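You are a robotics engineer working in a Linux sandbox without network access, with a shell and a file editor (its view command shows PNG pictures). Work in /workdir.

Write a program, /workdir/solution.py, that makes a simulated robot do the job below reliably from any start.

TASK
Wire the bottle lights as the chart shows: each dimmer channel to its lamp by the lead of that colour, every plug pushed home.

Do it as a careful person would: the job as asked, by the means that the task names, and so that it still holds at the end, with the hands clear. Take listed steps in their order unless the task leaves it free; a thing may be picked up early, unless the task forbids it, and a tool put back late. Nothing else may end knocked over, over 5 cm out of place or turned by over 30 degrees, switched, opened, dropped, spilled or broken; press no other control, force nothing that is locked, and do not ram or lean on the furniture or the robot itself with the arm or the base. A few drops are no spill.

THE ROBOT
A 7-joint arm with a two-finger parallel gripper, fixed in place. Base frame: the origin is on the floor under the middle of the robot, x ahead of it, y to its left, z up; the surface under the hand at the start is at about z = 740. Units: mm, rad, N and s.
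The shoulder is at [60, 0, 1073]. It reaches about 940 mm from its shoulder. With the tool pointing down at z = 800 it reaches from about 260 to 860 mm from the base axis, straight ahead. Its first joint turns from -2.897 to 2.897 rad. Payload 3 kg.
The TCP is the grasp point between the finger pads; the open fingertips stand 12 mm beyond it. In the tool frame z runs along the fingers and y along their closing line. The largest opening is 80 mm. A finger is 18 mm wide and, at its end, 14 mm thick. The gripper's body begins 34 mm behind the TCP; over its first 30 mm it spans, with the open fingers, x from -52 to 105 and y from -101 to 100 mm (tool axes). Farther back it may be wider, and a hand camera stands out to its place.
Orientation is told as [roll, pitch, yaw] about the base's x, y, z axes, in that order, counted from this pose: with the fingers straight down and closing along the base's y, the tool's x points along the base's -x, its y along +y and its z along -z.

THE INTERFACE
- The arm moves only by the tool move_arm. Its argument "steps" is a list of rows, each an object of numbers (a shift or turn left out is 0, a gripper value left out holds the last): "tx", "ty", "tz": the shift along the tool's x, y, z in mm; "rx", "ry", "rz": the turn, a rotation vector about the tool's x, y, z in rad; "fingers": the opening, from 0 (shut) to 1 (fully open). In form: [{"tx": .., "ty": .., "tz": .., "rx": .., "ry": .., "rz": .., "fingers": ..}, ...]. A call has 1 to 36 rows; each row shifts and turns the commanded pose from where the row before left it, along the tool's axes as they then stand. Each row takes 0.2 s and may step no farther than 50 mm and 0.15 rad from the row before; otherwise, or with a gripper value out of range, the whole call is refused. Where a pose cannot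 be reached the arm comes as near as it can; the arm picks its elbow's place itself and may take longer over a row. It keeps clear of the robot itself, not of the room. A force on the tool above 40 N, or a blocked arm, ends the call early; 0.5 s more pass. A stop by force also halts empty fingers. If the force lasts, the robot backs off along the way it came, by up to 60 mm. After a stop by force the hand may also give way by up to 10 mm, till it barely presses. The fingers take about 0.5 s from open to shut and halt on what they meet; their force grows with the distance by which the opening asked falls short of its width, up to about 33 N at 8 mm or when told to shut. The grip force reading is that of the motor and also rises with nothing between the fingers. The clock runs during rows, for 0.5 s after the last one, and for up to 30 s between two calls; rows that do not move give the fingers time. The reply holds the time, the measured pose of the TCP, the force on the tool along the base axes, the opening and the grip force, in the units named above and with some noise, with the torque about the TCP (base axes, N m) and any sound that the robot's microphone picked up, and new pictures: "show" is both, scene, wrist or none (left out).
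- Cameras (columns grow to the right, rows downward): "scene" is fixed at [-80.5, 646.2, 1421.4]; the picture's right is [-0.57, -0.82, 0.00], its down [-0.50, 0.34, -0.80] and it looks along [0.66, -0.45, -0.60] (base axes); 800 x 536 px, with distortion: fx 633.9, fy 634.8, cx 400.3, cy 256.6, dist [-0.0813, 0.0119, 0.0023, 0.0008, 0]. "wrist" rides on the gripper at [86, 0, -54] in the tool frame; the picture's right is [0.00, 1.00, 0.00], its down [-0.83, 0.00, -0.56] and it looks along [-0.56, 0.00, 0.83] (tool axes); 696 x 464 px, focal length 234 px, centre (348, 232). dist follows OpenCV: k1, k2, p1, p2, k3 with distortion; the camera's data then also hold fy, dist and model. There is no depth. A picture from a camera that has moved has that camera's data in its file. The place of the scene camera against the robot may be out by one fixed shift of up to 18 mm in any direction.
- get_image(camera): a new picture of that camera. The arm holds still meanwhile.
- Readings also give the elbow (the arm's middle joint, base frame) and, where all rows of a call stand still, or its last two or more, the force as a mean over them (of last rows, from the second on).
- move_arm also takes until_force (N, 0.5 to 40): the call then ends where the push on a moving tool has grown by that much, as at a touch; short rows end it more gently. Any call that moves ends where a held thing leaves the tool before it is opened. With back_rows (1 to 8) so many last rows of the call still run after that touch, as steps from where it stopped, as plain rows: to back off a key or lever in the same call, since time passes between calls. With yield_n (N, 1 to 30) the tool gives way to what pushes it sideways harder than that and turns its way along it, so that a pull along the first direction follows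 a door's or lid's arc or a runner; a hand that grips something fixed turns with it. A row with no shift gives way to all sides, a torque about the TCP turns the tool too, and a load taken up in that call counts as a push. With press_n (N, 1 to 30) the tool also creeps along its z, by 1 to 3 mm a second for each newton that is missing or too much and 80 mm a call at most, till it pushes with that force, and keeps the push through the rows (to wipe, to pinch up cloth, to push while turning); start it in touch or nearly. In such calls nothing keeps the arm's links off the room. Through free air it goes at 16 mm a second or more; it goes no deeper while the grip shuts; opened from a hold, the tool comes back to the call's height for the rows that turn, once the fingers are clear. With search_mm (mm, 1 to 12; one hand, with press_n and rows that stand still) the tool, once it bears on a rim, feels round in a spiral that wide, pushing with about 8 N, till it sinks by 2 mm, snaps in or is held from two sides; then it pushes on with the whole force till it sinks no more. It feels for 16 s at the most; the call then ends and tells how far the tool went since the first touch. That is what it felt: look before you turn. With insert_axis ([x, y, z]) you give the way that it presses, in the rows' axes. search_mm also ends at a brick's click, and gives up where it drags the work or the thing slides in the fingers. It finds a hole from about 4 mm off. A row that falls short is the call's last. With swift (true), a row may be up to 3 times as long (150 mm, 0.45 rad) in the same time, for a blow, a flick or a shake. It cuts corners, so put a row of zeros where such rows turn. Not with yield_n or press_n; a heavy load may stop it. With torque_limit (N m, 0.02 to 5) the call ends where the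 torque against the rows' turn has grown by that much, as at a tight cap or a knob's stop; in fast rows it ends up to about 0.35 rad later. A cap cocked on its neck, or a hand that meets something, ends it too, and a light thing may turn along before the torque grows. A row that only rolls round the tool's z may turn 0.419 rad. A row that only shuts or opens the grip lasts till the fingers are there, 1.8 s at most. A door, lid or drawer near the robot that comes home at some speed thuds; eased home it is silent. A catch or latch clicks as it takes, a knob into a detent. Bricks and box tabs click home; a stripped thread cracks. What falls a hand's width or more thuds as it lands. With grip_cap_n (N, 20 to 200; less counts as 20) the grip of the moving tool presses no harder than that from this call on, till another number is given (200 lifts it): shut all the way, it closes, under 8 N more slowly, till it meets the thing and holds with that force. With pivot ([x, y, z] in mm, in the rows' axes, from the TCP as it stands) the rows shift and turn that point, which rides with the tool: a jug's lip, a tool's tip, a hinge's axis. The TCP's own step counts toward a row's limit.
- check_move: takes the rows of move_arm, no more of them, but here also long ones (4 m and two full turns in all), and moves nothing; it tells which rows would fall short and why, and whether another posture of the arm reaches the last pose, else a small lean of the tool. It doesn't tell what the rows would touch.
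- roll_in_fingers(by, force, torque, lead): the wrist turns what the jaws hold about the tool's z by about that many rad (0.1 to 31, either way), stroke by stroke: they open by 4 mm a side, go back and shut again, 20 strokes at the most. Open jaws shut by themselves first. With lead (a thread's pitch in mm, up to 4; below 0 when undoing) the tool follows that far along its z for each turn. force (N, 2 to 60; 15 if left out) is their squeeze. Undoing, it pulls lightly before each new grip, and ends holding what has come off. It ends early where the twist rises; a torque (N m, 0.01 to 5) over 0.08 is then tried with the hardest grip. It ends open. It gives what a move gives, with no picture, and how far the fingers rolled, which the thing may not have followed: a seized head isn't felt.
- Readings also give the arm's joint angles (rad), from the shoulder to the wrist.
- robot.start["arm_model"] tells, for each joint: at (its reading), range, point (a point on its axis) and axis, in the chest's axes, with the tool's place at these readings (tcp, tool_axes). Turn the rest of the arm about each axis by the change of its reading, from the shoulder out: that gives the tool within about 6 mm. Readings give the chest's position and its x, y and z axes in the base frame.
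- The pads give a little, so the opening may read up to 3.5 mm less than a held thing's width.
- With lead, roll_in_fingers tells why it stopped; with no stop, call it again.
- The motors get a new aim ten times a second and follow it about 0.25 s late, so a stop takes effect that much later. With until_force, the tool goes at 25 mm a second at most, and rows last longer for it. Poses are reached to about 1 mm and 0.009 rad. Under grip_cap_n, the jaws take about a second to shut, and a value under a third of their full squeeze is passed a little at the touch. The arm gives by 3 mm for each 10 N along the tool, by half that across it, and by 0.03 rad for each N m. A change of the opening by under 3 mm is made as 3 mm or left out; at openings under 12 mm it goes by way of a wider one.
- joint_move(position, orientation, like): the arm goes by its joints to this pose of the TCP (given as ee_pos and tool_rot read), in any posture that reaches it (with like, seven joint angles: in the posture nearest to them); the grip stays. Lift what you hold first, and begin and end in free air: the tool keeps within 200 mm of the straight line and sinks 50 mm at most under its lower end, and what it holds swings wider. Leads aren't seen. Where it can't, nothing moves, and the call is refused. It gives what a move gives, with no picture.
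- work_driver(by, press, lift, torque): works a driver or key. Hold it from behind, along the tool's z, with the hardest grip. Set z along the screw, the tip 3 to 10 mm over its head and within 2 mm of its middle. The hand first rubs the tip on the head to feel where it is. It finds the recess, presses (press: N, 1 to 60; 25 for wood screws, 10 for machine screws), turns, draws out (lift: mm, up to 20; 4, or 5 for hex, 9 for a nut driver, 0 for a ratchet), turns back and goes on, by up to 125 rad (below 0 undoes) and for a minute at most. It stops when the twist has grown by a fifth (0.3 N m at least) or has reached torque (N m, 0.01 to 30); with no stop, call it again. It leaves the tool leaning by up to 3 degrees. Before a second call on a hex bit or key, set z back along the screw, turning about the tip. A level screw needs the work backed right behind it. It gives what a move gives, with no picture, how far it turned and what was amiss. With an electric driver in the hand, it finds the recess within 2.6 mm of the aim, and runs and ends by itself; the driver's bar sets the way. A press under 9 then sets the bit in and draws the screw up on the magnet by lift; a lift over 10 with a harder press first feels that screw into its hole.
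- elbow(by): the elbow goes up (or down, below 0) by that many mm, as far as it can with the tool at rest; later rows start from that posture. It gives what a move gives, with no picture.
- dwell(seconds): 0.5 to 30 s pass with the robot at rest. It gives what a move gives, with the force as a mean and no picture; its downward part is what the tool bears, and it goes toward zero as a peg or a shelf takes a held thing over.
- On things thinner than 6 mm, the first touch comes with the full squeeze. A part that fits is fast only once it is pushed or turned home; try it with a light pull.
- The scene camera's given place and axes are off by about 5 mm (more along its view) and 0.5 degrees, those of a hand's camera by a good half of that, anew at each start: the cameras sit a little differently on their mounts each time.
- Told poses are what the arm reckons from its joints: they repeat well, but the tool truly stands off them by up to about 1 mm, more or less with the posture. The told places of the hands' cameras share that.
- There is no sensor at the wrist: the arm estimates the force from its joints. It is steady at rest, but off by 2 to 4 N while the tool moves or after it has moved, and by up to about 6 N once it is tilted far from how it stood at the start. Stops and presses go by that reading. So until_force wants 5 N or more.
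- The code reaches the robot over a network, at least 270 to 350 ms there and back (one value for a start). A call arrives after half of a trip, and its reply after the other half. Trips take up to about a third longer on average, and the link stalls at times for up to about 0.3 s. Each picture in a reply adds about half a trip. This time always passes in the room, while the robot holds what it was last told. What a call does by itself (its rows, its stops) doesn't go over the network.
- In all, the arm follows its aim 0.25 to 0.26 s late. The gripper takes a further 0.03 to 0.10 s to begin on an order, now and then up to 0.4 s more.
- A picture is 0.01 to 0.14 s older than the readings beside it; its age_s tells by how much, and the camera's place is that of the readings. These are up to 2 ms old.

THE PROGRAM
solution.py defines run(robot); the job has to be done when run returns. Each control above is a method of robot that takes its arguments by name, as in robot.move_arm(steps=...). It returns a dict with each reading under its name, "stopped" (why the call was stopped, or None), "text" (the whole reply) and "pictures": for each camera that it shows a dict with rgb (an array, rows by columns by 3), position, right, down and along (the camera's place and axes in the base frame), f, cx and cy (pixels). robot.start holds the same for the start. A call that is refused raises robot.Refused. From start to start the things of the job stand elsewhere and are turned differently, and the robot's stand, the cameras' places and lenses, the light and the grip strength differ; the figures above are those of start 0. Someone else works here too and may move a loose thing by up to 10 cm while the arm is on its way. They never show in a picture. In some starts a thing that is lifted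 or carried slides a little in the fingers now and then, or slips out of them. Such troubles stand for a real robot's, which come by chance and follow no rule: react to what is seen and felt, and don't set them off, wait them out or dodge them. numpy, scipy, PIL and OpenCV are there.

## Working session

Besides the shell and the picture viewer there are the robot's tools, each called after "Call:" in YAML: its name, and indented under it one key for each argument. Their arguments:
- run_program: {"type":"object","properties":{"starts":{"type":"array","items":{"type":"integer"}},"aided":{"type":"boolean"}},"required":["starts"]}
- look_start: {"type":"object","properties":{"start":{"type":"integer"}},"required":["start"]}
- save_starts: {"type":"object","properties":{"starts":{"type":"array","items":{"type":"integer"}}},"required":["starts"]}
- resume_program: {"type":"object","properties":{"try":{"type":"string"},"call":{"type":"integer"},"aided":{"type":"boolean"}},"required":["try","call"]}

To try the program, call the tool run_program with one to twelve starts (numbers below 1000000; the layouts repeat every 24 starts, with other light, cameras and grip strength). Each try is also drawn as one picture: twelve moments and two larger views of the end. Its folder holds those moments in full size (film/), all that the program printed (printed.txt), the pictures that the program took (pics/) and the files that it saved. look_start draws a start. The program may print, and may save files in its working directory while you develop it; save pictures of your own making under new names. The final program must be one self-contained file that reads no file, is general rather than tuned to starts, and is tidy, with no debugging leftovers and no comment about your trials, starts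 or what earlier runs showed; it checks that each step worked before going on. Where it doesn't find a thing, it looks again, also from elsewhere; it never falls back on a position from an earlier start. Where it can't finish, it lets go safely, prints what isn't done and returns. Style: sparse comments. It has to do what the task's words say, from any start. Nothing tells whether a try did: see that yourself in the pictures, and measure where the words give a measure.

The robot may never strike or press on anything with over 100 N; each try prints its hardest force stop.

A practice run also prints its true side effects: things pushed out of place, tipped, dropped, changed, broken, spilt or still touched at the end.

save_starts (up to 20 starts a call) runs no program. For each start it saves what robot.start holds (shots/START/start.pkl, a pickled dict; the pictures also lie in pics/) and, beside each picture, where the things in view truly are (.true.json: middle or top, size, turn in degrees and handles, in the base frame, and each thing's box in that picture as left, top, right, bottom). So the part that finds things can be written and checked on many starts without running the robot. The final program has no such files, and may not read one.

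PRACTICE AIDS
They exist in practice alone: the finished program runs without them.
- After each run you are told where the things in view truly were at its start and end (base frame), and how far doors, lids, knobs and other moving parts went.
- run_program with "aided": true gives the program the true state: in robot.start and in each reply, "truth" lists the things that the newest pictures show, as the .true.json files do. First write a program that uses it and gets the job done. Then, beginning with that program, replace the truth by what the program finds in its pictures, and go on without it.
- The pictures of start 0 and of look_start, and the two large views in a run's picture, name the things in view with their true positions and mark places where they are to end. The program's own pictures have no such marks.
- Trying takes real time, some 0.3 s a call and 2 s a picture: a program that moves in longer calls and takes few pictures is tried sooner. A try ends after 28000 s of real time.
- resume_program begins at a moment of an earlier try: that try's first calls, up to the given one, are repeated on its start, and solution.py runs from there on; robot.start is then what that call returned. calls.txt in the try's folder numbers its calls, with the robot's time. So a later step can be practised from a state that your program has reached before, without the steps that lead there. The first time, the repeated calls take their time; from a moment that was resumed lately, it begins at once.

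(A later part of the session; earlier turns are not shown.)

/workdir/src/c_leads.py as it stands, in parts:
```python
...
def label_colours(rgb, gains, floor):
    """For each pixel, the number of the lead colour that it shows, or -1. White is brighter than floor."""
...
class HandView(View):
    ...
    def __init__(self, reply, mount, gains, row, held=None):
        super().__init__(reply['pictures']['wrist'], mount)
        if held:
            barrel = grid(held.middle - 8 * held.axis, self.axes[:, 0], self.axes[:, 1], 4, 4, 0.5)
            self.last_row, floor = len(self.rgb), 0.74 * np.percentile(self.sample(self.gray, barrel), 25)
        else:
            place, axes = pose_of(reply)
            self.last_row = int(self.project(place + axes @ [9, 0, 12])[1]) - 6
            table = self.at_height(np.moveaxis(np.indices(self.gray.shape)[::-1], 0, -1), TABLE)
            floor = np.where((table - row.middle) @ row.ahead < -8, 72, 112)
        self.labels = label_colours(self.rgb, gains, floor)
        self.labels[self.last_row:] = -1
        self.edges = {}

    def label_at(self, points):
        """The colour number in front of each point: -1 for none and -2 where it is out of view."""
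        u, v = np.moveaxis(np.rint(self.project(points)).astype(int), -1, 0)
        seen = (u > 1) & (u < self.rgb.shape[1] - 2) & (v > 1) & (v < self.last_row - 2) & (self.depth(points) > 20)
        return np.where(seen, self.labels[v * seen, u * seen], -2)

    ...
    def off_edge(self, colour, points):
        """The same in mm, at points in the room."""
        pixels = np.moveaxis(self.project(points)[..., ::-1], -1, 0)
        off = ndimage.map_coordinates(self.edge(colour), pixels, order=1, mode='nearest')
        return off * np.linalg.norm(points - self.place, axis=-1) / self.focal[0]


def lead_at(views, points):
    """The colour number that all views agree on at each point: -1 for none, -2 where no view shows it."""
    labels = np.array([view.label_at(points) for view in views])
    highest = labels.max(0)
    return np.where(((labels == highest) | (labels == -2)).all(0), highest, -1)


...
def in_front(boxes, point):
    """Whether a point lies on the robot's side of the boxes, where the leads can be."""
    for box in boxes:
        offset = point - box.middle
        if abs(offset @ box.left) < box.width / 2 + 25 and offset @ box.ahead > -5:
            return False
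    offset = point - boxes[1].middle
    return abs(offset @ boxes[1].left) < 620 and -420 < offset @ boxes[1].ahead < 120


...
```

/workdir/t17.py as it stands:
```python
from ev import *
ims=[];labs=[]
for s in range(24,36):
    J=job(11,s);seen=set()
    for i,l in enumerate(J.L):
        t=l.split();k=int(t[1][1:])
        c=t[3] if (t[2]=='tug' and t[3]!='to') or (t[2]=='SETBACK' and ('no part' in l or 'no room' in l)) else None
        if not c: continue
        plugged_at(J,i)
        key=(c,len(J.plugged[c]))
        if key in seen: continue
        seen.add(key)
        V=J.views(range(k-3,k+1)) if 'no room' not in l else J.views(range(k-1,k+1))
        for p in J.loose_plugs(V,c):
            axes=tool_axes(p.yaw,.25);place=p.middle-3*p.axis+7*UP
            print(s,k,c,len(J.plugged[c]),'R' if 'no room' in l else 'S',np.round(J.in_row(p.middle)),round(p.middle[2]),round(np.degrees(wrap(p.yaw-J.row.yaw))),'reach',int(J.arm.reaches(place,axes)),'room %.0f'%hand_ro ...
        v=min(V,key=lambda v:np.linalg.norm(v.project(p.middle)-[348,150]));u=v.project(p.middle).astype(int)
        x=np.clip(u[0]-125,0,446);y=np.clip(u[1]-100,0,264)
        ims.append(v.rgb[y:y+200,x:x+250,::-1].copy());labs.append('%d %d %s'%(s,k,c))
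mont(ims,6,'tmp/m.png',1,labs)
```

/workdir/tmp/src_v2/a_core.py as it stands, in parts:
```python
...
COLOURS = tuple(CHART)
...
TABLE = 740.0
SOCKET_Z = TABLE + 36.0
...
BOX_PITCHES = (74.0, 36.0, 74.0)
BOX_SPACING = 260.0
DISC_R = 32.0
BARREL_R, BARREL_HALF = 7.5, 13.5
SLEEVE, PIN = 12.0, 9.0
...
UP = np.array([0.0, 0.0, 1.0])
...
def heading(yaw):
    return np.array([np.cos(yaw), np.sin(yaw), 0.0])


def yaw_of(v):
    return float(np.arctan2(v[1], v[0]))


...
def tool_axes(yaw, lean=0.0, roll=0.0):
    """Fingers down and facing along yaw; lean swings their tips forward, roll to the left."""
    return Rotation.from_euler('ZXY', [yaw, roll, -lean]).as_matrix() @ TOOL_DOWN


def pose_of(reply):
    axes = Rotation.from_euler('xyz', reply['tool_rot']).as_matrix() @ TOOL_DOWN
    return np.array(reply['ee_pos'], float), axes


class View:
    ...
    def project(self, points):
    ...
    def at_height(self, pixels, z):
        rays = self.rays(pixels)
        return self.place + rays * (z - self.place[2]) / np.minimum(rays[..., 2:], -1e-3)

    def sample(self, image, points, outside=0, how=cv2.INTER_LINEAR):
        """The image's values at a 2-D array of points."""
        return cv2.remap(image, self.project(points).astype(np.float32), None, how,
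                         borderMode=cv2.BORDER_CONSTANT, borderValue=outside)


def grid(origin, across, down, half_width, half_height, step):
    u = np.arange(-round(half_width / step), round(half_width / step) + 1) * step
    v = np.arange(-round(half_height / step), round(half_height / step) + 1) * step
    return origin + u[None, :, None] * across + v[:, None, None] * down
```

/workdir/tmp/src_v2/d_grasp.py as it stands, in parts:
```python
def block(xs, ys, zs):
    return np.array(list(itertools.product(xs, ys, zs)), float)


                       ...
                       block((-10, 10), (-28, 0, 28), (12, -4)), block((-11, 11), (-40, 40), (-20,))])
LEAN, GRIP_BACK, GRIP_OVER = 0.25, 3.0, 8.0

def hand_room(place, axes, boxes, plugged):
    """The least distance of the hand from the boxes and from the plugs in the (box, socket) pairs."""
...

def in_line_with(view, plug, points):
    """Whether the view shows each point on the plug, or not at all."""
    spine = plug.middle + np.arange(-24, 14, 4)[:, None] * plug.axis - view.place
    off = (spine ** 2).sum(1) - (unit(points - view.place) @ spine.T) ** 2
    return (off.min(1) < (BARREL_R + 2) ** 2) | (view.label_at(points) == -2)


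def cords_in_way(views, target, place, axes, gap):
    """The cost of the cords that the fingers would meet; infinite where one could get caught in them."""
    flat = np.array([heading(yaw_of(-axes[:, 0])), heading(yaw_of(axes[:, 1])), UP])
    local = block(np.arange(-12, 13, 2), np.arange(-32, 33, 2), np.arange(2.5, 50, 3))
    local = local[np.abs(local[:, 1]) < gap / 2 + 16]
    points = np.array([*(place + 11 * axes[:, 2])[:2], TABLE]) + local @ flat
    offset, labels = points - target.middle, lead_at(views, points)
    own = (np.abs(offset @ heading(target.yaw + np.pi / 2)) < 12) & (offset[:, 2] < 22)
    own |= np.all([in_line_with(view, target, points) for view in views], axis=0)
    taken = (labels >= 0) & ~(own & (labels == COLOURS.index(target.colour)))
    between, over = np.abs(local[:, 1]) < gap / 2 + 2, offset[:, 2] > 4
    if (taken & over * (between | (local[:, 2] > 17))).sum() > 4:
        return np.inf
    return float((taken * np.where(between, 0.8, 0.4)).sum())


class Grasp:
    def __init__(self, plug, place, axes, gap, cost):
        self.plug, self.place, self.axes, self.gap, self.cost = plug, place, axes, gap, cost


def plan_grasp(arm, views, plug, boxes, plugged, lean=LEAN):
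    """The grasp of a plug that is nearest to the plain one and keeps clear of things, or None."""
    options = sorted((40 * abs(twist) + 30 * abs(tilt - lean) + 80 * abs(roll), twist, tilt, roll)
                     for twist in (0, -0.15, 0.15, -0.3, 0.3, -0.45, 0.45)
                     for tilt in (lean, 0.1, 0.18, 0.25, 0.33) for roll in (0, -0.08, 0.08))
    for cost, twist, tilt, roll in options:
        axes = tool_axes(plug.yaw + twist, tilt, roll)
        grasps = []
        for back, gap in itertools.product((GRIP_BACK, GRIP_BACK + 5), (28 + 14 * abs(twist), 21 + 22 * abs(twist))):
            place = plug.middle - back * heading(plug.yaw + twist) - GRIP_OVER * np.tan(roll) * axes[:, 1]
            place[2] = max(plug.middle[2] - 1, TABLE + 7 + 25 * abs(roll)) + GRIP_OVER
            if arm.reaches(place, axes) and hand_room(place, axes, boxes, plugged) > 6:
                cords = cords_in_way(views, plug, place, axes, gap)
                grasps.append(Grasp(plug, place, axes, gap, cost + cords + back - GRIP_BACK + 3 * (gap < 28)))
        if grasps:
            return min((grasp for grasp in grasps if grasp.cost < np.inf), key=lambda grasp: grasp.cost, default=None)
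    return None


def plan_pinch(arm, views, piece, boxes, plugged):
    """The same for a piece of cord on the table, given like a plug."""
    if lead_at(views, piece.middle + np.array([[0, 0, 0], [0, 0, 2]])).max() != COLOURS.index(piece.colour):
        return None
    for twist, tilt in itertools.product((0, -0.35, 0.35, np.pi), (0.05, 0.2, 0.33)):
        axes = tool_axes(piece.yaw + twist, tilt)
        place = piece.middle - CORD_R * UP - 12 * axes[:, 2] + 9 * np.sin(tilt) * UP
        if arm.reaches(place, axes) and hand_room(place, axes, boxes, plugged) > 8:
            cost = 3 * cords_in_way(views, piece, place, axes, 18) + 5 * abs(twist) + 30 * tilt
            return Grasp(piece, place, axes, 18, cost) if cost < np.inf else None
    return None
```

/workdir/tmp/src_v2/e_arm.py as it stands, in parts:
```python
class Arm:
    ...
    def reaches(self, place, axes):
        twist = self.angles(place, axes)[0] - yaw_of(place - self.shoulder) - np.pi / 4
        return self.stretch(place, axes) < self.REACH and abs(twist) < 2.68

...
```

```bash
cd /workdir; python - <<'E'
def sub(p,a,b,new):
    s=open(p).read();i=s.index(a);j=s.index(b,i) if b else len(s);open(p,'w').write(s[:i]+new+s[j:])
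def rep(p,a,b):
    s=open(p).read();assert s.count(a)==1,(p,a,s.count(a));open(p,'w').write(s.replace(a,b))
rep('src/a_core.py',"BOX_SPACING = 260.0\n","BOX_SPACING = 260.0\nSTRIP_DEPTH, STRIP_HALF = 290.0, 590.0\n")
c='src/c_leads.py'
sub(c,"        if held:\n","        self.edges = {}",'''        if held:
            bright = self.rgb.max(2).astype(np.float32)
            barrel = grid(held.middle - 8 * held.axis, self.axes[:, 0], self.axes[:, 1], 4, 4, 0.5)
            self.last_row, self.labels = len(self.rgb), label_colours(self.rgb, gains, 0)
            self.labels[bright < 0.7 * np.percentile(self.sample(bright, barrel), 25)] = -1
        else:
            place, axes = pose_of(reply)
            self.last_row = int(self.project(place + axes @ [9, 0, 12])[1]) - 6
            table = self.at_height(np.moveaxis(np.indices(self.gray.shape)[::-1], 0, -1), TABLE)
            on_wood = np.abs((table - row.middle) @ row.ahead + STRIP_DEPTH / 2 + 4) < STRIP_DEPTH / 2 - 4
            self.labels = label_colours(self.rgb, gains, np.where(on_wood, 72, 112))
            self.labels[self.last_row:] = -1
''')
rep(c,"    return abs(offset @ boxes[1].left) < 620 and -420 < offset @ boxes[1].ahead < 120","    return abs(offset @ boxes[1].left) < STRIP_HALF and -STRIP_DEPTH < offset @ boxes[1].ahead < 120")
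s=open(c).read();s+='''

def raised(views, colour, points):
    """Which of the points that seem to be in a lead do so without that lead lying on the table behind them."""
    unexplained = np.zeros(len(points), bool)
    for view in views:
        rays = points - view.place
        below = view.place + rays * (TABLE + np.arange(2.5, 11, 2.5)[:, None, None] - view.place[2]) / rays[:, 2:]
        labels = np.array([other.label_at(below) for other in views])
        agree = np.array([other.off_edge(colour, below) < 0.8 for other in views]) & (labels != -2)
        lying = (agree | (labels != -1)).all(0) & (agree.sum(0) >= np.minimum((labels != -2).sum(0), 2))
        unexplained |= ~lying.any(0) & (view.label_at(points) != -2)
    return unexplained


def free_room(views, colour, row):
    """A function that tells how far points on the table are from the leads of other colours."""
    step = 2.5
    points = grid(row.middle - STRIP_DEPTH / 2 * row.ahead, row.left, row.ahead, STRIP_HALF, STRIP_DEPTH / 2, step)
    labels = np.array([lead_at(views, points + (TABLE + z - SOCKET_Z) * UP) for z in (2.5, 7, 12, 18, 25, 33)])
    room = step * ndimage.distance_transform_edt(((labels < 0) | (labels == COLOURS.index(colour))).all(0))
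    return lambda at: ndimage.map_coordinates(room, [(at - points[0, 0]) @ way / step for way in (row.ahead, row.left)],
                                              order=1)
''';open(c,'w').write(s)
d='src/d_grasp.py'
rep(d,"LEAN, GRIP_BACK, GRIP_OVER = 0.25, 3.0, 8.0","LEAN, GRIP_BACK, GRIP_OVER = 0.25, 3.0, 8.5")
sub(d,"def in_line_with","class Grasp",'''def cords_in_way(views, target, place, axes, gap):
    """The cost of the cords that the fingers would meet; infinite where one could get caught in them."""
    flat = np.array([heading(yaw_of(-axes[:, 0])), heading(yaw_of(axes[:, 1])), UP])
    local = block(np.arange(-10, 11, 2), np.arange(-32, 33, 2), [2.5, 7, *np.arange(14, 50, 3)])
    local = local[np.abs(local[:, 1]) < gap / 2 + 15]
    points = np.array([*(place + 11 * axes[:, 2])[:2], TABLE]) + local @ flat
    labels = lead_at(views, points)
    own = np.abs((points - target.middle) @ heading(target.yaw + np.pi / 2)) < 12
    labels[own & (labels == COLOURS.index(target.colour))] = -1
    low, between = local[:, 2] < 10, np.abs(local[:, 1]) < gap / 2 + 2
    high = np.zeros(len(points), bool)
    for number in set(labels[~low & (labels >= 0)]):
        chosen = ~low & (labels == number)
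        high[chosen] = raised(views, COLOURS[number], points[chosen])
    if (high & between).sum() > 5 or high.sum() > 25:
        return np.inf
    return float((low & (labels >= 0)) @ np.where(between, 0.4, 0.2) + high.sum())


''')
sub(d,"def plan_grasp","def plan_pinch",'''def plan_grasp(arm, views, plug, boxes, plugged, lean):
    """The grasp nearest to the one that gives this lean at the socket and keeps clear of things, or None."""
    lean += np.arcsin(plug.axis[2])
    options = sorted((40 * abs(twist) + 30 * abs(tilt - lean) + 80 * abs(roll), twist, tilt, roll)
                     for twist in (0, -0.15, 0.15, -0.3, 0.3, -0.45, 0.45)
                     for tilt in set(np.clip(lean + np.array([0, -0.14, -0.07, 0.08]), -0.3, 0.33))
                     for roll in (0, -0.08, 0.08))
    for cost, twist, tilt, roll in options:
        axes = tool_axes(plug.yaw + twist, tilt, roll)
        grasps = []
        for back, gap in itertools.product((GRIP_BACK, GRIP_BACK + 4), (28 + 14 * abs(twist), 21 + 22 * abs(twist))):
            place = plug.middle - back * heading(plug.yaw + twist) - GRIP_OVER * np.tan(roll) * axes[:, 1]
            place[2] = max(plug.middle[2] - 1, TABLE + BARREL_R + 25 * abs(roll)) + GRIP_OVER
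            if arm.reaches(place, axes) and hand_room(place, axes, boxes, plugged) > 6:
                cords = cords_in_way(views, plug, place, axes, gap)
                grasps.append(Grasp(plug, place, axes, gap, cost + cords + back - GRIP_BACK + 3 * (gap < 28)))
        if grasps:
            return min((grasp for grasp in grasps if grasp.cost < np.inf), key=lambda grasp: grasp.cost, default=None)
    return None


''')
rep(d,"cost = 3 * cords_in_way(views, piece, place, axes, 18)","cost = 5 * cords_in_way(views, piece, place, axes, 18)")
E
sed -i "s/'cords %.0f'%cords_in_way(V,p,place,axes,28))/'cords %.0f'%cords_in_way(V,p,place,axes,28),(lambda g:g and '%.0f %.0f'%(g.cost,g.gap))(plan_grasp(J.arm,V,p,J.boxes,J.in_sockets(),.25)))/" t17.py; python t17.py; python t20.py | tail -14
```

```text
24 21 white 1 S [-165.  175.] 750 106 reach 1 room 53 cords 29 13 21
24 138 red 0 S [-143. -202.] 745 -1 reach 1 room 61 cords inf 18 21
24 138 red 0 S [-143. -137.] 746 -1 reach 1 room 61 cords inf None
25 41 red 1 S [-180.  351.] 753 56 reach 1 room 56 cords 31 18 28
25 76 blue 0 S [-50.  31.] 748 6 reach 1 room 8 cords 20 8 21
25 76 blue 0 S [-58.  97.] 748 6 reach 1 room 3 cords inf None
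26 83 white 1 R [-199.  179.] 751 74 reach 1 room 68 cords 22 21 21
26 117 green 1 S [-186. -110.] 748 99 reach 1 room 42 cords 1 1 28
26 132 yellow 0 S [-89. 194.] 748 -26 reach 1 room 14 cords inf 31 21
26 132 yellow 0 S [-117.  135.] 749 -22 reach 1 room 38 cords 8 7 28
27 63 white 1 R [-176.  228.] 752 56 reach 1 room 85 cords inf None
27 105 green 1 S [-184. -105.] 748 99 reach 1 room 42 cords 9 4 21
27 158 red 0 R [ -97. -210.] 748 22 reach 1 room 23 cords inf 5 28
27 158 red 0 R [-110. -155.] 747 26 reach 1 room 22 cords inf None
28 101 white 1 S [-167.  176.] 748 76 reach 1 room 39 cords inf None
29 89 white 1 R [-171.  203.] 748 71 reach 1 room 59 cords 13 10 28
29 148 green 1 S [-186. -109.] 748 97 reach 1 room 41 cords 1 2 28
29 168 yellow 0 S [-111.  236.] 747 11 reach 1 room 36 cords 5 5 28
29 168 yellow 0 S [-96. 172.] 747 13 reach 1 room 23 cords inf None
30 73 blue 0 R [-68.  35.] 746 -2 reach 1 room 15 cords inf 9 21
30 73 blue 0 R [-65. 102.] 746 -1 reach 1 room 15 cords inf None
30 112 white 1 S [-164.  201.] 749 77 reach 1 room 57 cords inf None
30 137 green 1 S [-190. -110.] 748 99 reach 1 room 46 cords 0 0 28
31 71 blue 0 S [-58.  48.] 748 1 reach 1 room 8 cords inf None
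31 71 blue 0 S [-58. 113.] 748 1 reach 1 room 13 cords inf None
31 106 white 1 S [-169.  199.] 750 80 reach 1 room 61 cords inf None
31 131 green 1 S [-180. -127.] 748 101 reach 1 room 38 cords 7 6 21
32 43 red 1 R [-167.  344.] 751 107 reach 1 room 16 cords 15 16 28
32 145 green 0 S [-75. 345.] 748 3 reach 1 room 22 cords inf 12 21
32 145 green 0 S [-75. 278.] 749 2 reach 1 room 21 cords inf None
33 41 orange 1 S [-162.  -80.] 748 99 reach 1 room 54 cords 0 0 28
33 147 white 1 R [-180.  150.] 751 91 reach 1 room 40 cords 21 17 21
34 73 blue 0 R [-51.  29.] 748 6 reach 1 room 8 cords inf 9 21
34 73 blue 0 R [-58.  94.] 748 7 reach 1 room 2 cords inf None
34 112 white 1 S [-167.  191.] 749 76 reach 1 room 51 cords inf None
35 41 white 1 S [-130.  200.] 749 58 reach 1 room 37 cords 18 9 21
35 68 yellow 1 R [-176.  151.] 752 -171 reach 1 room 19 cords inf None
35 150 green 1 S [-187. -105.] 748 100 reach 1 room 44 cords 6 5 21
old 0 [0.1 0.1 0.8 0.2] [0.9 1.1 0.8 1.2] [62.8 70.  87.5] 16.24901270866394
new 0 [-0.   0.1  0.8  0.2] [0.9 1.1 0.8 1.3] [60.4 70.4 85.8] 23.13921809196472
24 39 white [ 1.4  0.   3.  13.5 93.6]
24 42 white [ 1.2  0.1  2.6 11.8 94.5]
24 45 white [ 1.3  0.1  2.5 10.4 92.7]
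24 48 white [ 0.9 -0.1  1.9 16.  92.6]
29 80 white [ 1.6 -0.2  3.2 13.2 96.3]
29 83 white [ 1.  -0.1  2.3 10.5 97. ]
29 107 white [ 1.3 -0.1  2.8 14.4 95.2]
29 110 white [ 1.3 -0.1  2.5 11.8 96.6]
[-0.4  0.  -0.2  0.6 96.2] [0.4 0.2 0.8 3.1 2.4]
```

```bash
cd /workdir && cat build.sh && wc -l src/*.py && cat src/a_core.py src/b_boxes.py
```

```text
#!/bin/sh
# no argument: with logging; "final": without
if [ "$1" = final ]; then cat src/[a-y]*.py | grep -v '# dbg$' > solution.py; else cat src/*.py > solution.py; fi
python -c "import ast;ast.parse(open('solution.py').read())"
  118 src/a_core.py
  141 src/b_boxes.py
  218 src/c_leads.py
   81 src/d_grasp.py
  112 src/e_arm.py
  352 src/f_job.py
   25 src/z_dbg.py
 1047 total
"""Wires the bottle lights: each dimmer channel to its lamp by the lead that the chart names."""
import itertools

import cv2
import numpy as np
from scipy import ndimage
from scipy.optimize import least_squares
from scipy.spatial.transform import Rotation

# The chart (lead: channel, lamp) and the labels on the boxes, from left to right.
CHART = {'red': ('1', 'SCHNAPPS'), 'yellow': ('2', 'VODKA'), 'blue': ('3', 'SODA'),
         'white': ('4', 'BELLINI'), 'green': ('5', 'GIN'), 'orange': ('6', 'RUM')}
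LABELS = (('VODKA', 'SCHNAPPS', 'BELLINI'), ('1', '2', '3', '4', '5', '6'), ('SODA', 'RUM', 'GIN'))
COLOURS = tuple(CHART)

# Sizes in mm. A plug's place is the middle of its barrel.
TABLE = 740.0
SOCKET_Z = TABLE + 36.0
BOX_TOP = TABLE + 72.0
BOX_DEPTH = 96.0
BOX_WIDTHS = (230.0, 240.0, 230.0)
BOX_PITCHES = (74.0, 36.0, 74.0)
BOX_SPACING = 260.0
STRIP_DEPTH, STRIP_HALF = 290.0, 590.0
DISC_R = 32.0
BARREL_R, BARREL_HALF = 7.5, 13.5
SLEEVE, PIN = 12.0, 9.0
CORD_R, CORD_LENGTH = 2.25, 360.0

UP = np.array([0.0, 0.0, 1.0])
TOOL_DOWN = np.diag([-1.0, 1.0, -1.0])


def unit(v):
    return v / np.linalg.norm(v, axis=-1, keepdims=True)


def heading(yaw):
    return np.array([np.cos(yaw), np.sin(yaw), 0.0])


def yaw_of(v):
    return float(np.arctan2(v[1], v[0]))


def wrap(angle):
    return (angle + np.pi) % (2 * np.pi) - np.pi


def turn(vector):
    return Rotation.from_rotvec(vector).as_matrix()


def tool_axes(yaw, lean=0.0, roll=0.0):
    """Fingers down and facing along yaw; lean swings their tips forward, roll to the left."""
    return Rotation.from_euler('ZXY', [yaw, roll, -lean]).as_matrix() @ TOOL_DOWN


def pose_of(reply):
    axes = Rotation.from_euler('xyz', reply['tool_rot']).as_matrix() @ TOOL_DOWN
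    return np.array(reply['ee_pos'], float), axes


class View:
    """A picture with its camera. mount corrects a hand camera: shift and turn in its own axes."""

    def __init__(self, picture, mount=None):
        self.rgb = np.ascontiguousarray(picture['rgb'])
        self.gray = cv2.cvtColor(self.rgb, cv2.COLOR_RGB2GRAY).astype(np.float32)
        self.focal = np.array([picture['f'], picture.get('fy', picture['f'])], float)
        self.middle = np.array([picture['cx'], picture['cy']], float) - 0.5
        self.dist = np.array(picture.get('dist', np.zeros(5)), float)
        self.told_place = np.array(picture['position'], float)
        told = np.array([picture['right'], picture['down'], picture['along']], float).T
        self.told_axes = Rotation.from_matrix(told).as_matrix()
        self.set_mount(np.zeros(6) if mount is None else mount)

    def set_mount(self, mount):
        self.place = self.told_place + self.told_axes @ mount[:3]
        self.axes = self.told_axes @ turn(mount[3:])

    def depth(self, points):
        return (np.asarray(points) - self.place) @ self.axes[:, 2]

    def project(self, points):
        local = (np.asarray(points, float) - self.place) @ self.axes
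        xy = local[..., :2] / np.maximum(local[..., 2:], 1e-3)
        if self.dist.any():
            k1, k2, p1, p2, k3 = self.dist
            x, y = np.moveaxis(np.clip(xy, -1.5, 1.5), -1, 0)
            r2 = x * x + y * y
            gain = 1 + r2 * (k1 + r2 * (k2 + r2 * k3))
            xy = np.stack([x * gain + 2 * p1 * x * y + p2 * (r2 + 2 * x * x),
                           y * gain + 2 * p2 * x * y + p1 * (r2 + 2 * y * y)], -1)
        return np.clip(xy * self.focal + self.middle, -3e4, 3e4)

    def rays(self, pixels):
        xy = (np.asarray(pixels, float) - self.middle) / self.focal
        if self.dist.any():
            xy = cv2.undistortPoints(xy.reshape(-1, 1, 2), np.eye(3), self.dist).reshape(xy.shape)
        return unit(np.concatenate([xy, np.ones_like(xy[..., :1])], -1) @ self.axes.T)

    def at_height(self, pixels, z):
        rays = self.rays(pixels)
        return self.place + rays * (z - self.place[2]) / np.minimum(rays[..., 2:], -1e-3)

    def sample(self, image, points, outside=0, how=cv2.INTER_LINEAR):
        """The image's values at a 2-D array of points."""
        return cv2.remap(image, self.project(points).astype(np.float32), None, how,
                         borderMode=cv2.BORDER_CONSTANT, borderValue=outside)


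def grid(origin, across, down, half_width, half_height, step):
    u = np.arange(-round(half_width / step), round(half_width / step) + 1) * step
    v = np.arange(-round(half_height / step), round(half_height / step) + 1) * step
    return origin + u[None, :, None] * across + v[:, None, None] * down


class Box:
    """The dimmer or a lamp box. middle lies on its socket face, and ahead points into that face."""

    def __init__(self, index, middle, yaw):
        self.names, self.width = LABELS[index], BOX_WIDTHS[index]
        count = len(self.names)
        self.offsets = ((count - 1) / 2 - np.arange(count)) * BOX_PITCHES[index]
        self.put(middle, yaw)

    def put(self, middle, yaw):
        self.middle, self.yaw = np.array([middle[0], middle[1], SOCKET_Z]), float(yaw)
        self.ahead, self.left = heading(yaw), heading(yaw + np.pi / 2)

    def sockets(self):
        return self.middle + self.offsets[:, None] * self.left

    def socket(self, name):
        return self.sockets()[self.names.index(name)]

    def distance(self, points):
        """How far points lie outside the box; below zero inside it."""
        d = points - self.middle
        out = np.stack([np.abs(d @ self.ahead - BOX_DEPTH / 2) - BOX_DEPTH / 2,
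                        np.abs(d @ self.left) - self.width / 2, points[..., 2] - BOX_TOP], -1)
        return np.linalg.norm(np.maximum(out, 0), axis=-1) + np.minimum(out.max(-1), 0)


def find_discs(view):
    """Middles of the white lamp discs in a view."""
    step = 2.5
    points = grid(np.array([200.0, 0.0, BOX_TOP + 1]), np.eye(3)[0], np.eye(3)[1], 950, 1100, step)
    top = view.sample(view.rgb.min(2).astype(np.float32), points)
    top[view.depth(points) < 50] = 0
    v, u = np.mgrid[-18:19, -18:19] * step
    r = np.hypot(u, v)
    template = np.clip((DISC_R + 1 - r) / step + 0.5, 0, 1).astype(np.float32)
    inside = (r < DISC_R + 8).astype(np.float32)
    template = (template - (template * inside).sum() / inside.sum()) * inside
    mean = cv2.filter2D(top, -1, inside / inside.sum())
    spread = np.sqrt(np.maximum(cv2.filter2D(top * top, -1, inside / inside.sum()) - mean ** 2, 400))
    score = cv2.filter2D(top, -1, template) / (spread * np.linalg.norm(template) * np.sqrt(inside.sum()))
    return list(points[(score > 0.6) & (score == ndimage.maximum_filter(score, 15))][:, :2])


def fit_row(discs):
    """The three boxes, from the lamp discs at both ends of the row; None if too few match."""
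    discs = np.array(discs).reshape(-1, 2)
    along = np.array([side * BOX_SPACING + k * BOX_PITCHES[0] for side in (-1, 1) for k in (-1, 0, 1)])
    best, best_score = None, 3.3
    for a, b in itertools.combinations(discs, 2):
        for i, j in itertools.product(range(3), range(3, 6)):
            if abs(np.linalg.norm(b - a) - along[j] + along[i]) > 25:
                continue
            way = unit(b - a)
            middle = (a + b - (along[i] + along[j]) * way) / 2
            miss = np.linalg.norm(middle + along[:, None, None] * way - discs, axis=2).min(1)
            fit = np.maximum(1 - (miss / 25) ** 2, 0)
            if fit.sum() > best_score and (fit[[0, 3]].max() > 0.5 and fit[[2, 5]].max() > 0.5):
                best, best_score = (middle, way), fit.sum()
    if best is None:
        return None
    middle, way = best
    ahead = np.array([way[1], -way[0]])
    ahead *= np.sign(ahead @ middle)
    face, left = middle - ahead * BOX_DEPTH / 2, np.array([-ahead[1], ahead[0]])
    return [Box(i, face + (1 - i) * BOX_SPACING * left, yaw_of(ahead)) for i in range(3)]


def ring_template(step, scale=1.0):
    count = int(round(11.5 * scale / step))
    r = np.hypot(*np.mgrid[-count:count + 1, -count:count + 1]) * step / scale
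    ring = np.clip((9.15 - r) / 1.2 + 0.5, 0, 1) - 0.75 * np.clip((5.4 - r) / 1.2 + 0.5, 0, 1)
    return (ring - 0.25 * np.clip((3.0 - r) / 1.2 + 0.5, 0, 1)).astype(np.float32)


def find_ring(view, box, socket, reach):
    """The pixel of an empty socket's ring within reach (mm) of where it is expected, or None."""
    step = 0.4
    sight = socket - view.place
    if not 40 < np.linalg.norm(sight) < 400 or unit(sight) @ box.ahead < 0.35 or view.depth(socket) < 30:
        return None
    points = grid(socket, -box.left, -UP, 11.5 + reach, 11.5 + reach, step)
    patch = view.sample(view.gray, points, how=cv2.INTER_CUBIC)
    score = cv2.matchTemplate(patch, ring_template(step), cv2.TM_CCOEFF_NORMED)
    v, u = np.unravel_index(score.argmax(), score.shape)
    if score[v, u] < 0.78 or not (0 < v < len(score) - 1 and 0 < u < len(score) - 1):
        return None
    offset = np.array([u, v]) - (len(score) - 1) / 2
    for k, (a, b, c) in enumerate((score[v, u - 1:u + 2], score[v - 1:v + 2, u])):
        offset[k] += (a - c) / (2 * (a - 2 * b + c))
    return view.project(socket - step * (offset[0] * box.left + offset[1] * UP))


def find_rings(views, box, reach):
    """(view, socket number, pixel) for each ring of a box that the views show."""
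    found = [(view, k, find_ring(view, box, socket, reach))
             for view in views for k, socket in enumerate(box.sockets())]
    return [ring for ring in found if ring[2] is not None]


def calibrate(views, boxes):
    """Fits the hand camera's mount and the boxes' places to the socket rings. Returns the mount."""
    mount = np.zeros(6)
    for reach in (14.0, 5.0, 3.0):
        rings = [find_rings(views, box, reach) for box in boxes]
        if sum(map(len, rings)) < 20:
            return None
        first = np.concatenate([[*box.middle[:2], box.yaw] for box in boxes])

        def misses(x):
            for view in views:
                view.set_mount(x[:6])
            for box, (bx, by, yaw) in zip(boxes, x[6:].reshape(3, 3)):
                box.put((bx, by), yaw)
            seen = [view.project(box.sockets()[k]) - pixel
                    for box, found in zip(boxes, rings) for view, k, pixel in found]
            return np.concatenate(seen + [x[:3] / 8, x[3:6] / 0.015, (x[6:] - first) / np.tile([50, 50, 0.2], 3)])

        fit = least_squares(misses, np.concatenate([mount, first]), loss='soft_l1', f_scale=0.5, x_scale='jac')
        mount, miss = fit.x[:6], np.median(np.abs(misses(fit.x)))
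    return mount if miss < 1 and min(map(len, rings)) >= 3 else None




def refit_box(views, box, name):
    """Corrects a box's place from its rings; False unless the named socket's ring is among them."""
    for reach in (14.0, 3.0):
        rings = find_rings(views, box, reach)
        if not any(box.names[k] == name for _, k, _ in rings):
            return False
        first = np.array([*box.middle[:2], box.yaw])

        def misses(x):
            box.put(x[:2], x[2])
            return np.concatenate([view.project(box.sockets()[k]) - pixel for view, k, pixel in rings]
                                  + [(x - first) / [50, 50, 0.1]])

        miss = np.abs(misses(least_squares(misses, first, loss='soft_l1', f_scale=0.5, x_scale='jac').x))
    log('rings', len(rings), miss.max())  # dbg
    return np.median(miss[:-3]) < 1
```

```bash
cd /workdir && cat src/c_leads.py
```

```text
def white_balance(view, box):
    """Gains that give the wood in front of the box its usual hue."""
    wood = view.sample(view.rgb, grid(box.middle - 150 * box.ahead - 36 * UP, box.left, box.ahead, 400, 110, 4))
    wood = np.median(wood[wood.any(-1)], axis=0)
    return (np.array([1.25, 1.0, 0.75]) * wood[1] / wood).astype(np.float32)


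def label_colours(rgb, gains, floor):
    """For each pixel, the number of the lead colour that it shows, or -1. White is brighter than floor."""
    r, g, b = cv2.split(cv2.GaussianBlur(rgb.astype(np.float32), (0, 0), 0.6) * gains)
    total = r + g + b + 1
    warm, yellow = (r - g) / total, (r + g - 2 * b) / total / np.sqrt(3)
    reddish = (warm > np.interp(r, (195, 225), (0.2, 0.135))) & (r > 75)
    rules = {'red': reddish & (yellow < 0.9 * warm),
             'orange': reddish & (yellow < 0.15 + warm),
             'yellow': (yellow - 0.9 * warm > 0.19) & (warm > -0.05) & (g > 60),
             'green': (warm < -0.09) & (yellow > 0.04) & (g > 35),
             'blue': (yellow < -0.11) & (b > 55),
             'white': ndimage.binary_opening((np.abs(yellow - 0.015) < 0.065) & (np.abs(warm) < 0.048) & (g > floor),
                                             np.ones((2, 2)))}
    return np.select(list(rules.values()), [COLOURS.index(name) for name in rules], -1).astype(np.int8)


class HandView(View):
    """A hand camera picture sorted into lead colours: of the table, or else of the plug that is held."""

    def __init__(self, reply, mount, gains, row, held=None):
        super().__init__(reply['pictures']['wrist'], mount)
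        if held:
            bright = self.rgb.max(2).astype(np.float32)
            barrel = grid(held.middle - 8 * held.axis, self.axes[:, 0], self.axes[:, 1], 4, 4, 0.5)
            self.last_row, self.labels = len(self.rgb), label_colours(self.rgb, gains, 0)
            self.labels[bright < 0.7 * np.percentile(self.sample(bright, barrel), 25)] = -1
        else:
            place, axes = pose_of(reply)
            self.last_row = int(self.project(place + axes @ [9, 0, 12])[1]) - 6
            table = self.at_height(np.moveaxis(np.indices(self.gray.shape)[::-1], 0, -1), TABLE)
            on_wood = np.abs((table - row.middle) @ row.ahead + STRIP_DEPTH / 2 + 4) < STRIP_DEPTH / 2 - 4
            self.labels = label_colours(self.rgb, gains, np.where(on_wood, 72, 112))
            self.labels[self.last_row:] = -1
        self.edges = {}

    def label_at(self, points):
        """The colour number in front of each point: -1 for none and -2 where it is out of view."""
        u, v = np.moveaxis(np.rint(self.project(points)).astype(int), -1, 0)
        seen = (u > 1) & (u < self.rgb.shape[1] - 2) & (v > 1) & (v < self.last_row - 2) & (self.depth(points) > 20)
        return np.where(seen, self.labels[v * seen, u * seen], -2)

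    def edge(self, colour):
        """The distance in pixels to the edge of a colour's area, below zero inside it."""
        if colour not in self.edges:
            mask = (self.labels == COLOURS.index(colour)).astype(np.uint8)
            outside, inside = (cv2.distanceTransform(m, cv2.DIST_L2, 5) for m in (1 - mask, mask))
            self.edges[colour] = cv2.GaussianBlur(np.where(mask, 0.5 - inside, np.minimum(outside, 99) - 0.5),
                                                  (0, 0), 0.7)
        return self.edges[colour]

    def off_edge(self, colour, points):
        """The same in mm, at points in the room."""
        pixels = np.moveaxis(self.project(points)[..., ::-1], -1, 0)
        off = ndimage.map_coordinates(self.edge(colour), pixels, order=1, mode='nearest')
        return off * np.linalg.norm(points - self.place, axis=-1) / self.focal[0]


def lead_at(views, points):
    """The colour number that all views agree on at each point: -1 for none, -2 where no view shows it."""
    labels = np.array([view.label_at(points) for view in views])
    highest = labels.max(0)
    return np.where(((labels == highest) | (labels == -2)).all(0), highest, -1)


class Plug:
    """The middle of a barrel, the way its pin points and how much of its outline was seen (0 to 1)."""

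    def __init__(self, colour, middle, axis, match=0.0):
        self.colour, self.middle, self.axis, self.match = colour, middle, axis, match
        self.yaw = yaw_of(axis)


def pierces(eye, points, middles, axes, low, high, radius):
    """Whether the lines from eye through points pass through a length of the plugs' own axes."""
    start, way = eye - middles, points - eye
    start_along, way_along = ((v * axes).sum(-1, keepdims=True) for v in (start, way))
    start, way = start - start_along * axes, way - way_along * axes
    limits = [(end - start_along) / np.where(way_along, way_along, 1e-6) for end in (low, high)]
    nearest = -(start * way).sum(-1, keepdims=True) / ((way * way).sum(-1, keepdims=True) + 1e-9)
    return np.linalg.norm(start + np.clip(nearest, np.minimum(*limits), np.maximum(*limits)) * way, axis=-1) < radius


def outline(eye, middles, axes):
    """Points on the edges of plugs, and which of them lie on the outline as seen from eye."""
    middles, axes = middles[:, None], axes[:, None]
    side = unit(np.cross(axes, middles - eye))
    far = np.cross(side, axes)
    distance = np.maximum(((middles - eye) * far).sum(-1, keepdims=True), 9)
    along = np.array([-30, -23, -18, -10, -5, 0, 5, 10] * 2)[:, None]
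    radius = np.outer([1, -1], [CORD_R, 3.3, 4.0] + [BARREL_R] * 5).reshape(-1, 1)
    angles = (np.arange(20)[:, None] + 0.5) * np.pi / 10
    rim = (BARREL_R - 0.2) * (np.cos(angles) * side + np.sin(angles) * far)
    points = middles + np.concatenate([along * axes + radius * unit(side - radius / distance * far),
                                       rim + BARREL_HALF * axes, rim - BARREL_HALF * axes], 1)
    hidden = pierces(eye, points, middles, axes, 0.05 - BARREL_HALF, BARREL_HALF - 0.05, BARREL_R - 0.5)
    hidden[:, 16:] |= pierces(eye, points[:, 16:], middles, axes, -BARREL_HALF - SLEEVE, 0, 4.3)
    return points, ~hidden


def outline_misses(views, colour, middles, axes):
    """How far the outlines lie off the colour's edge, and which points are neither covered nor out of view."""
    misses, clear = [], []
    for view in views:
        points, free = outline(view.place, middles, axes)
        inner = points + 2 * unit(middles[:, None] - points)
        misses.append(view.off_edge(colour, points))
        clear.append(free & np.isin(view.label_at(inner), (-1, COLOURS.index(colour))))
    return np.concatenate(misses, 1), np.concatenate(clear, 1)


def fit_plug(views, guess, slack, starts=((0, 0, 0, 0, 0),)):
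    """Fits a plug's outline. slack and starts: mm along, to the left and up, then yaw and pitch from the guess."""
    left = unit(np.cross(UP, guess.axis))
    frame, slack = np.array([guess.axis, left, np.cross(guess.axis, left)]), np.array(slack, float)
    steps = np.array([0.3, 0.3, 0.3, 0.02, 0.02])

    def poses(x):
        way = np.stack([np.cos(x[:, 3]) * np.cos(x[:, 4]), np.sin(x[:, 3]) * np.cos(x[:, 4]), np.sin(x[:, 4])], 1)
        return guess.middle + x[:, :3] @ frame, way @ frame

    starts = np.array(starts, float)
    misses, clear = outline_misses(views, guess.colour, *poses(starts))
    best = Plug(guess.colour, guess.middle, guess.axis)
    for x in starts[np.argsort((np.minimum(np.abs(misses), 4) * clear).sum(1) / (clear.sum(1) + 1))[:3]]:
        for scale in np.geomspace(3, 0.7, 12):
            misses, clear = outline_misses(views, guess.colour, *poses(x + np.vstack([np.zeros(5), np.diag(steps)])))
            slopes = (misses[1:] - misses[0]) / steps[:, None]
            weights = clear[0] / (1 + (misses[0] / scale) ** 2)
            x = x - np.linalg.solve((slopes * weights) @ slopes.T + np.diag(slack ** -2 + 0.02 * steps ** -2),
                                    slopes @ (weights * misses[0]) + x / slack ** 2)
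        match = (np.exp(-(misses[0] / 1.7) ** 2) * clear[0]).sum() / max(clear[0].sum(), 22)
        if match > best.match:
            best = Plug(guess.colour, *(value[0] for value in poses(x[None])), match)
    return best


def find_plugs(views, colour, boxes):
    """The plugs of a colour that lie on the table, best match first."""
    spots = []
    for view in views:
        edge = view.edge(colour)
        v, u = np.nonzero((edge < -2) & (edge == ndimage.minimum_filter(edge, 9)))
        points = view.at_height(np.stack([u, v], -1), TABLE + BARREL_R)
        radii = -edge[v, u] * view.depth(points) / view.focal[0]
        spots += [(abs(radius - BARREL_R), point) for radius, point in zip(radii, points)
                  if 4.5 < radius < 14 and in_front(boxes, point)]
    starts = [(a * np.cos(yaw), a * np.sin(yaw), 0, yaw, 0) for a in (-6, 0, 6) for yaw in np.arange(-12, 12) * 0.262]
    plugs, tried = [], []
    for _, point in sorted(spots, key=lambda spot: spot[0]):
        if len(tried) < 12 and all(np.linalg.norm(point - other) > 12 for other in tried):
            tried.append(point)
            plug = fit_plug(views, Plug(colour, point, heading(0)), (30, 30, 2, 30, 0.15), starts)
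            plugs += [plug] * bool(plug.match > 0.6)
    plugs.sort(key=lambda plug: -plug.match)
    return [plug for k, plug in enumerate(plugs)
            if all(np.linalg.norm(plug.middle - other.middle) > 13 for other in plugs[:k])][:2]


def in_front(boxes, point):
    """Whether a point lies on the robot's side of the boxes, where the leads can be."""
    for box in boxes:
        offset = point - box.middle
        if abs(offset @ box.left) < box.width / 2 + 25 and offset @ box.ahead > -5:
            return False
    offset = point - boxes[1].middle
    return abs(offset @ boxes[1].left) < STRIP_HALF and -STRIP_DEPTH < offset @ boxes[1].ahead < 120


def trace_cord(views, plug):
    """Points at steps of 4 mm along the cord behind a plug, as far as it can be followed."""
    step, rear = 1.5, plug.middle - (BARREL_HALF + SLEEVE) * plug.axis
    points = grid(np.array([*rear[:2], 0]), heading(0), heading(np.pi / 2), 330, 330, step)
    heights = TABLE + np.array([2.5, 6, 10, 15, 21, 28, 35])[:7 if plug.middle[2] > TABLE + 20 else 4]
    cord = np.any([lead_at(views, points + z * UP) == COLOURS.index(plug.colour) for z in heights], axis=0)
    cord = cv2.GaussianBlur(cord.astype(np.float32), (0, 0), 1.2)
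    bends, reach = np.linspace(-0.6, 0.6, 13)[:, None], np.arange(1, 6) * 3.5
    trace, yaw, blind = [np.array([*rear[:2], TABLE + CORD_R])], plug.yaw + np.pi, 0
    while len(trace) < CORD_LENGTH / 4 and blind < 12:
        ways = yaw + bends * (0.7 + reach / 25)
        u, v = (trace[-1][:2] - points[0, 0, :2])[:, None, None] + reach * [np.cos(ways), np.sin(ways)]
        support = ndimage.map_coordinates(cord, [v / step, u / step], order=1)
        best = (support.mean(1) - 0.25 * np.abs(bends[:, 0])).argmax()
        yaw += 0.8 * bends[best, 0]
        trace.append(trace[-1] + 4 * heading(yaw))
        blind = 0 if support[best, 0] > 0.15 else blind + 1
    return np.array(trace[:len(trace) - blind])


def raised(views, colour, points):
    """Which of the points that seem to be in a lead do so without that lead lying on the table behind them."""
    unexplained = np.zeros(len(points), bool)
    for view in views:
        rays = points - view.place
        below = view.place + rays * (TABLE + np.arange(2.5, 11, 2.5)[:, None, None] - view.place[2]) / rays[:, 2:]
        labels = np.array([other.label_at(below) for other in views])
        agree = np.array([other.off_edge(colour, below) < 0.8 for other in views]) & (labels != -2)
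        lying = (agree | (labels != -1)).all(0) & (agree.sum(0) >= np.minimum((labels != -2).sum(0), 2))
        unexplained |= ~lying.any(0) & (view.label_at(points) != -2)
    return unexplained


def free_room(views, colour, row):
    """A function that tells how far points on the table are from the leads of other colours."""
    step = 2.5
    points = grid(row.middle - STRIP_DEPTH / 2 * row.ahead, row.left, row.ahead, STRIP_HALF, STRIP_DEPTH / 2, step)
    labels = np.array([lead_at(views, points + (TABLE + z - SOCKET_Z) * UP) for z in (2.5, 7, 12, 18, 25, 33)])
    room = step * ndimage.distance_transform_edt(((labels < 0) | (labels == COLOURS.index(colour))).all(0))
    return lambda at: ndimage.map_coordinates(room, [(at - points[0, 0]) @ way / step for way in (row.ahead, row.left)],
                                              order=1)
```

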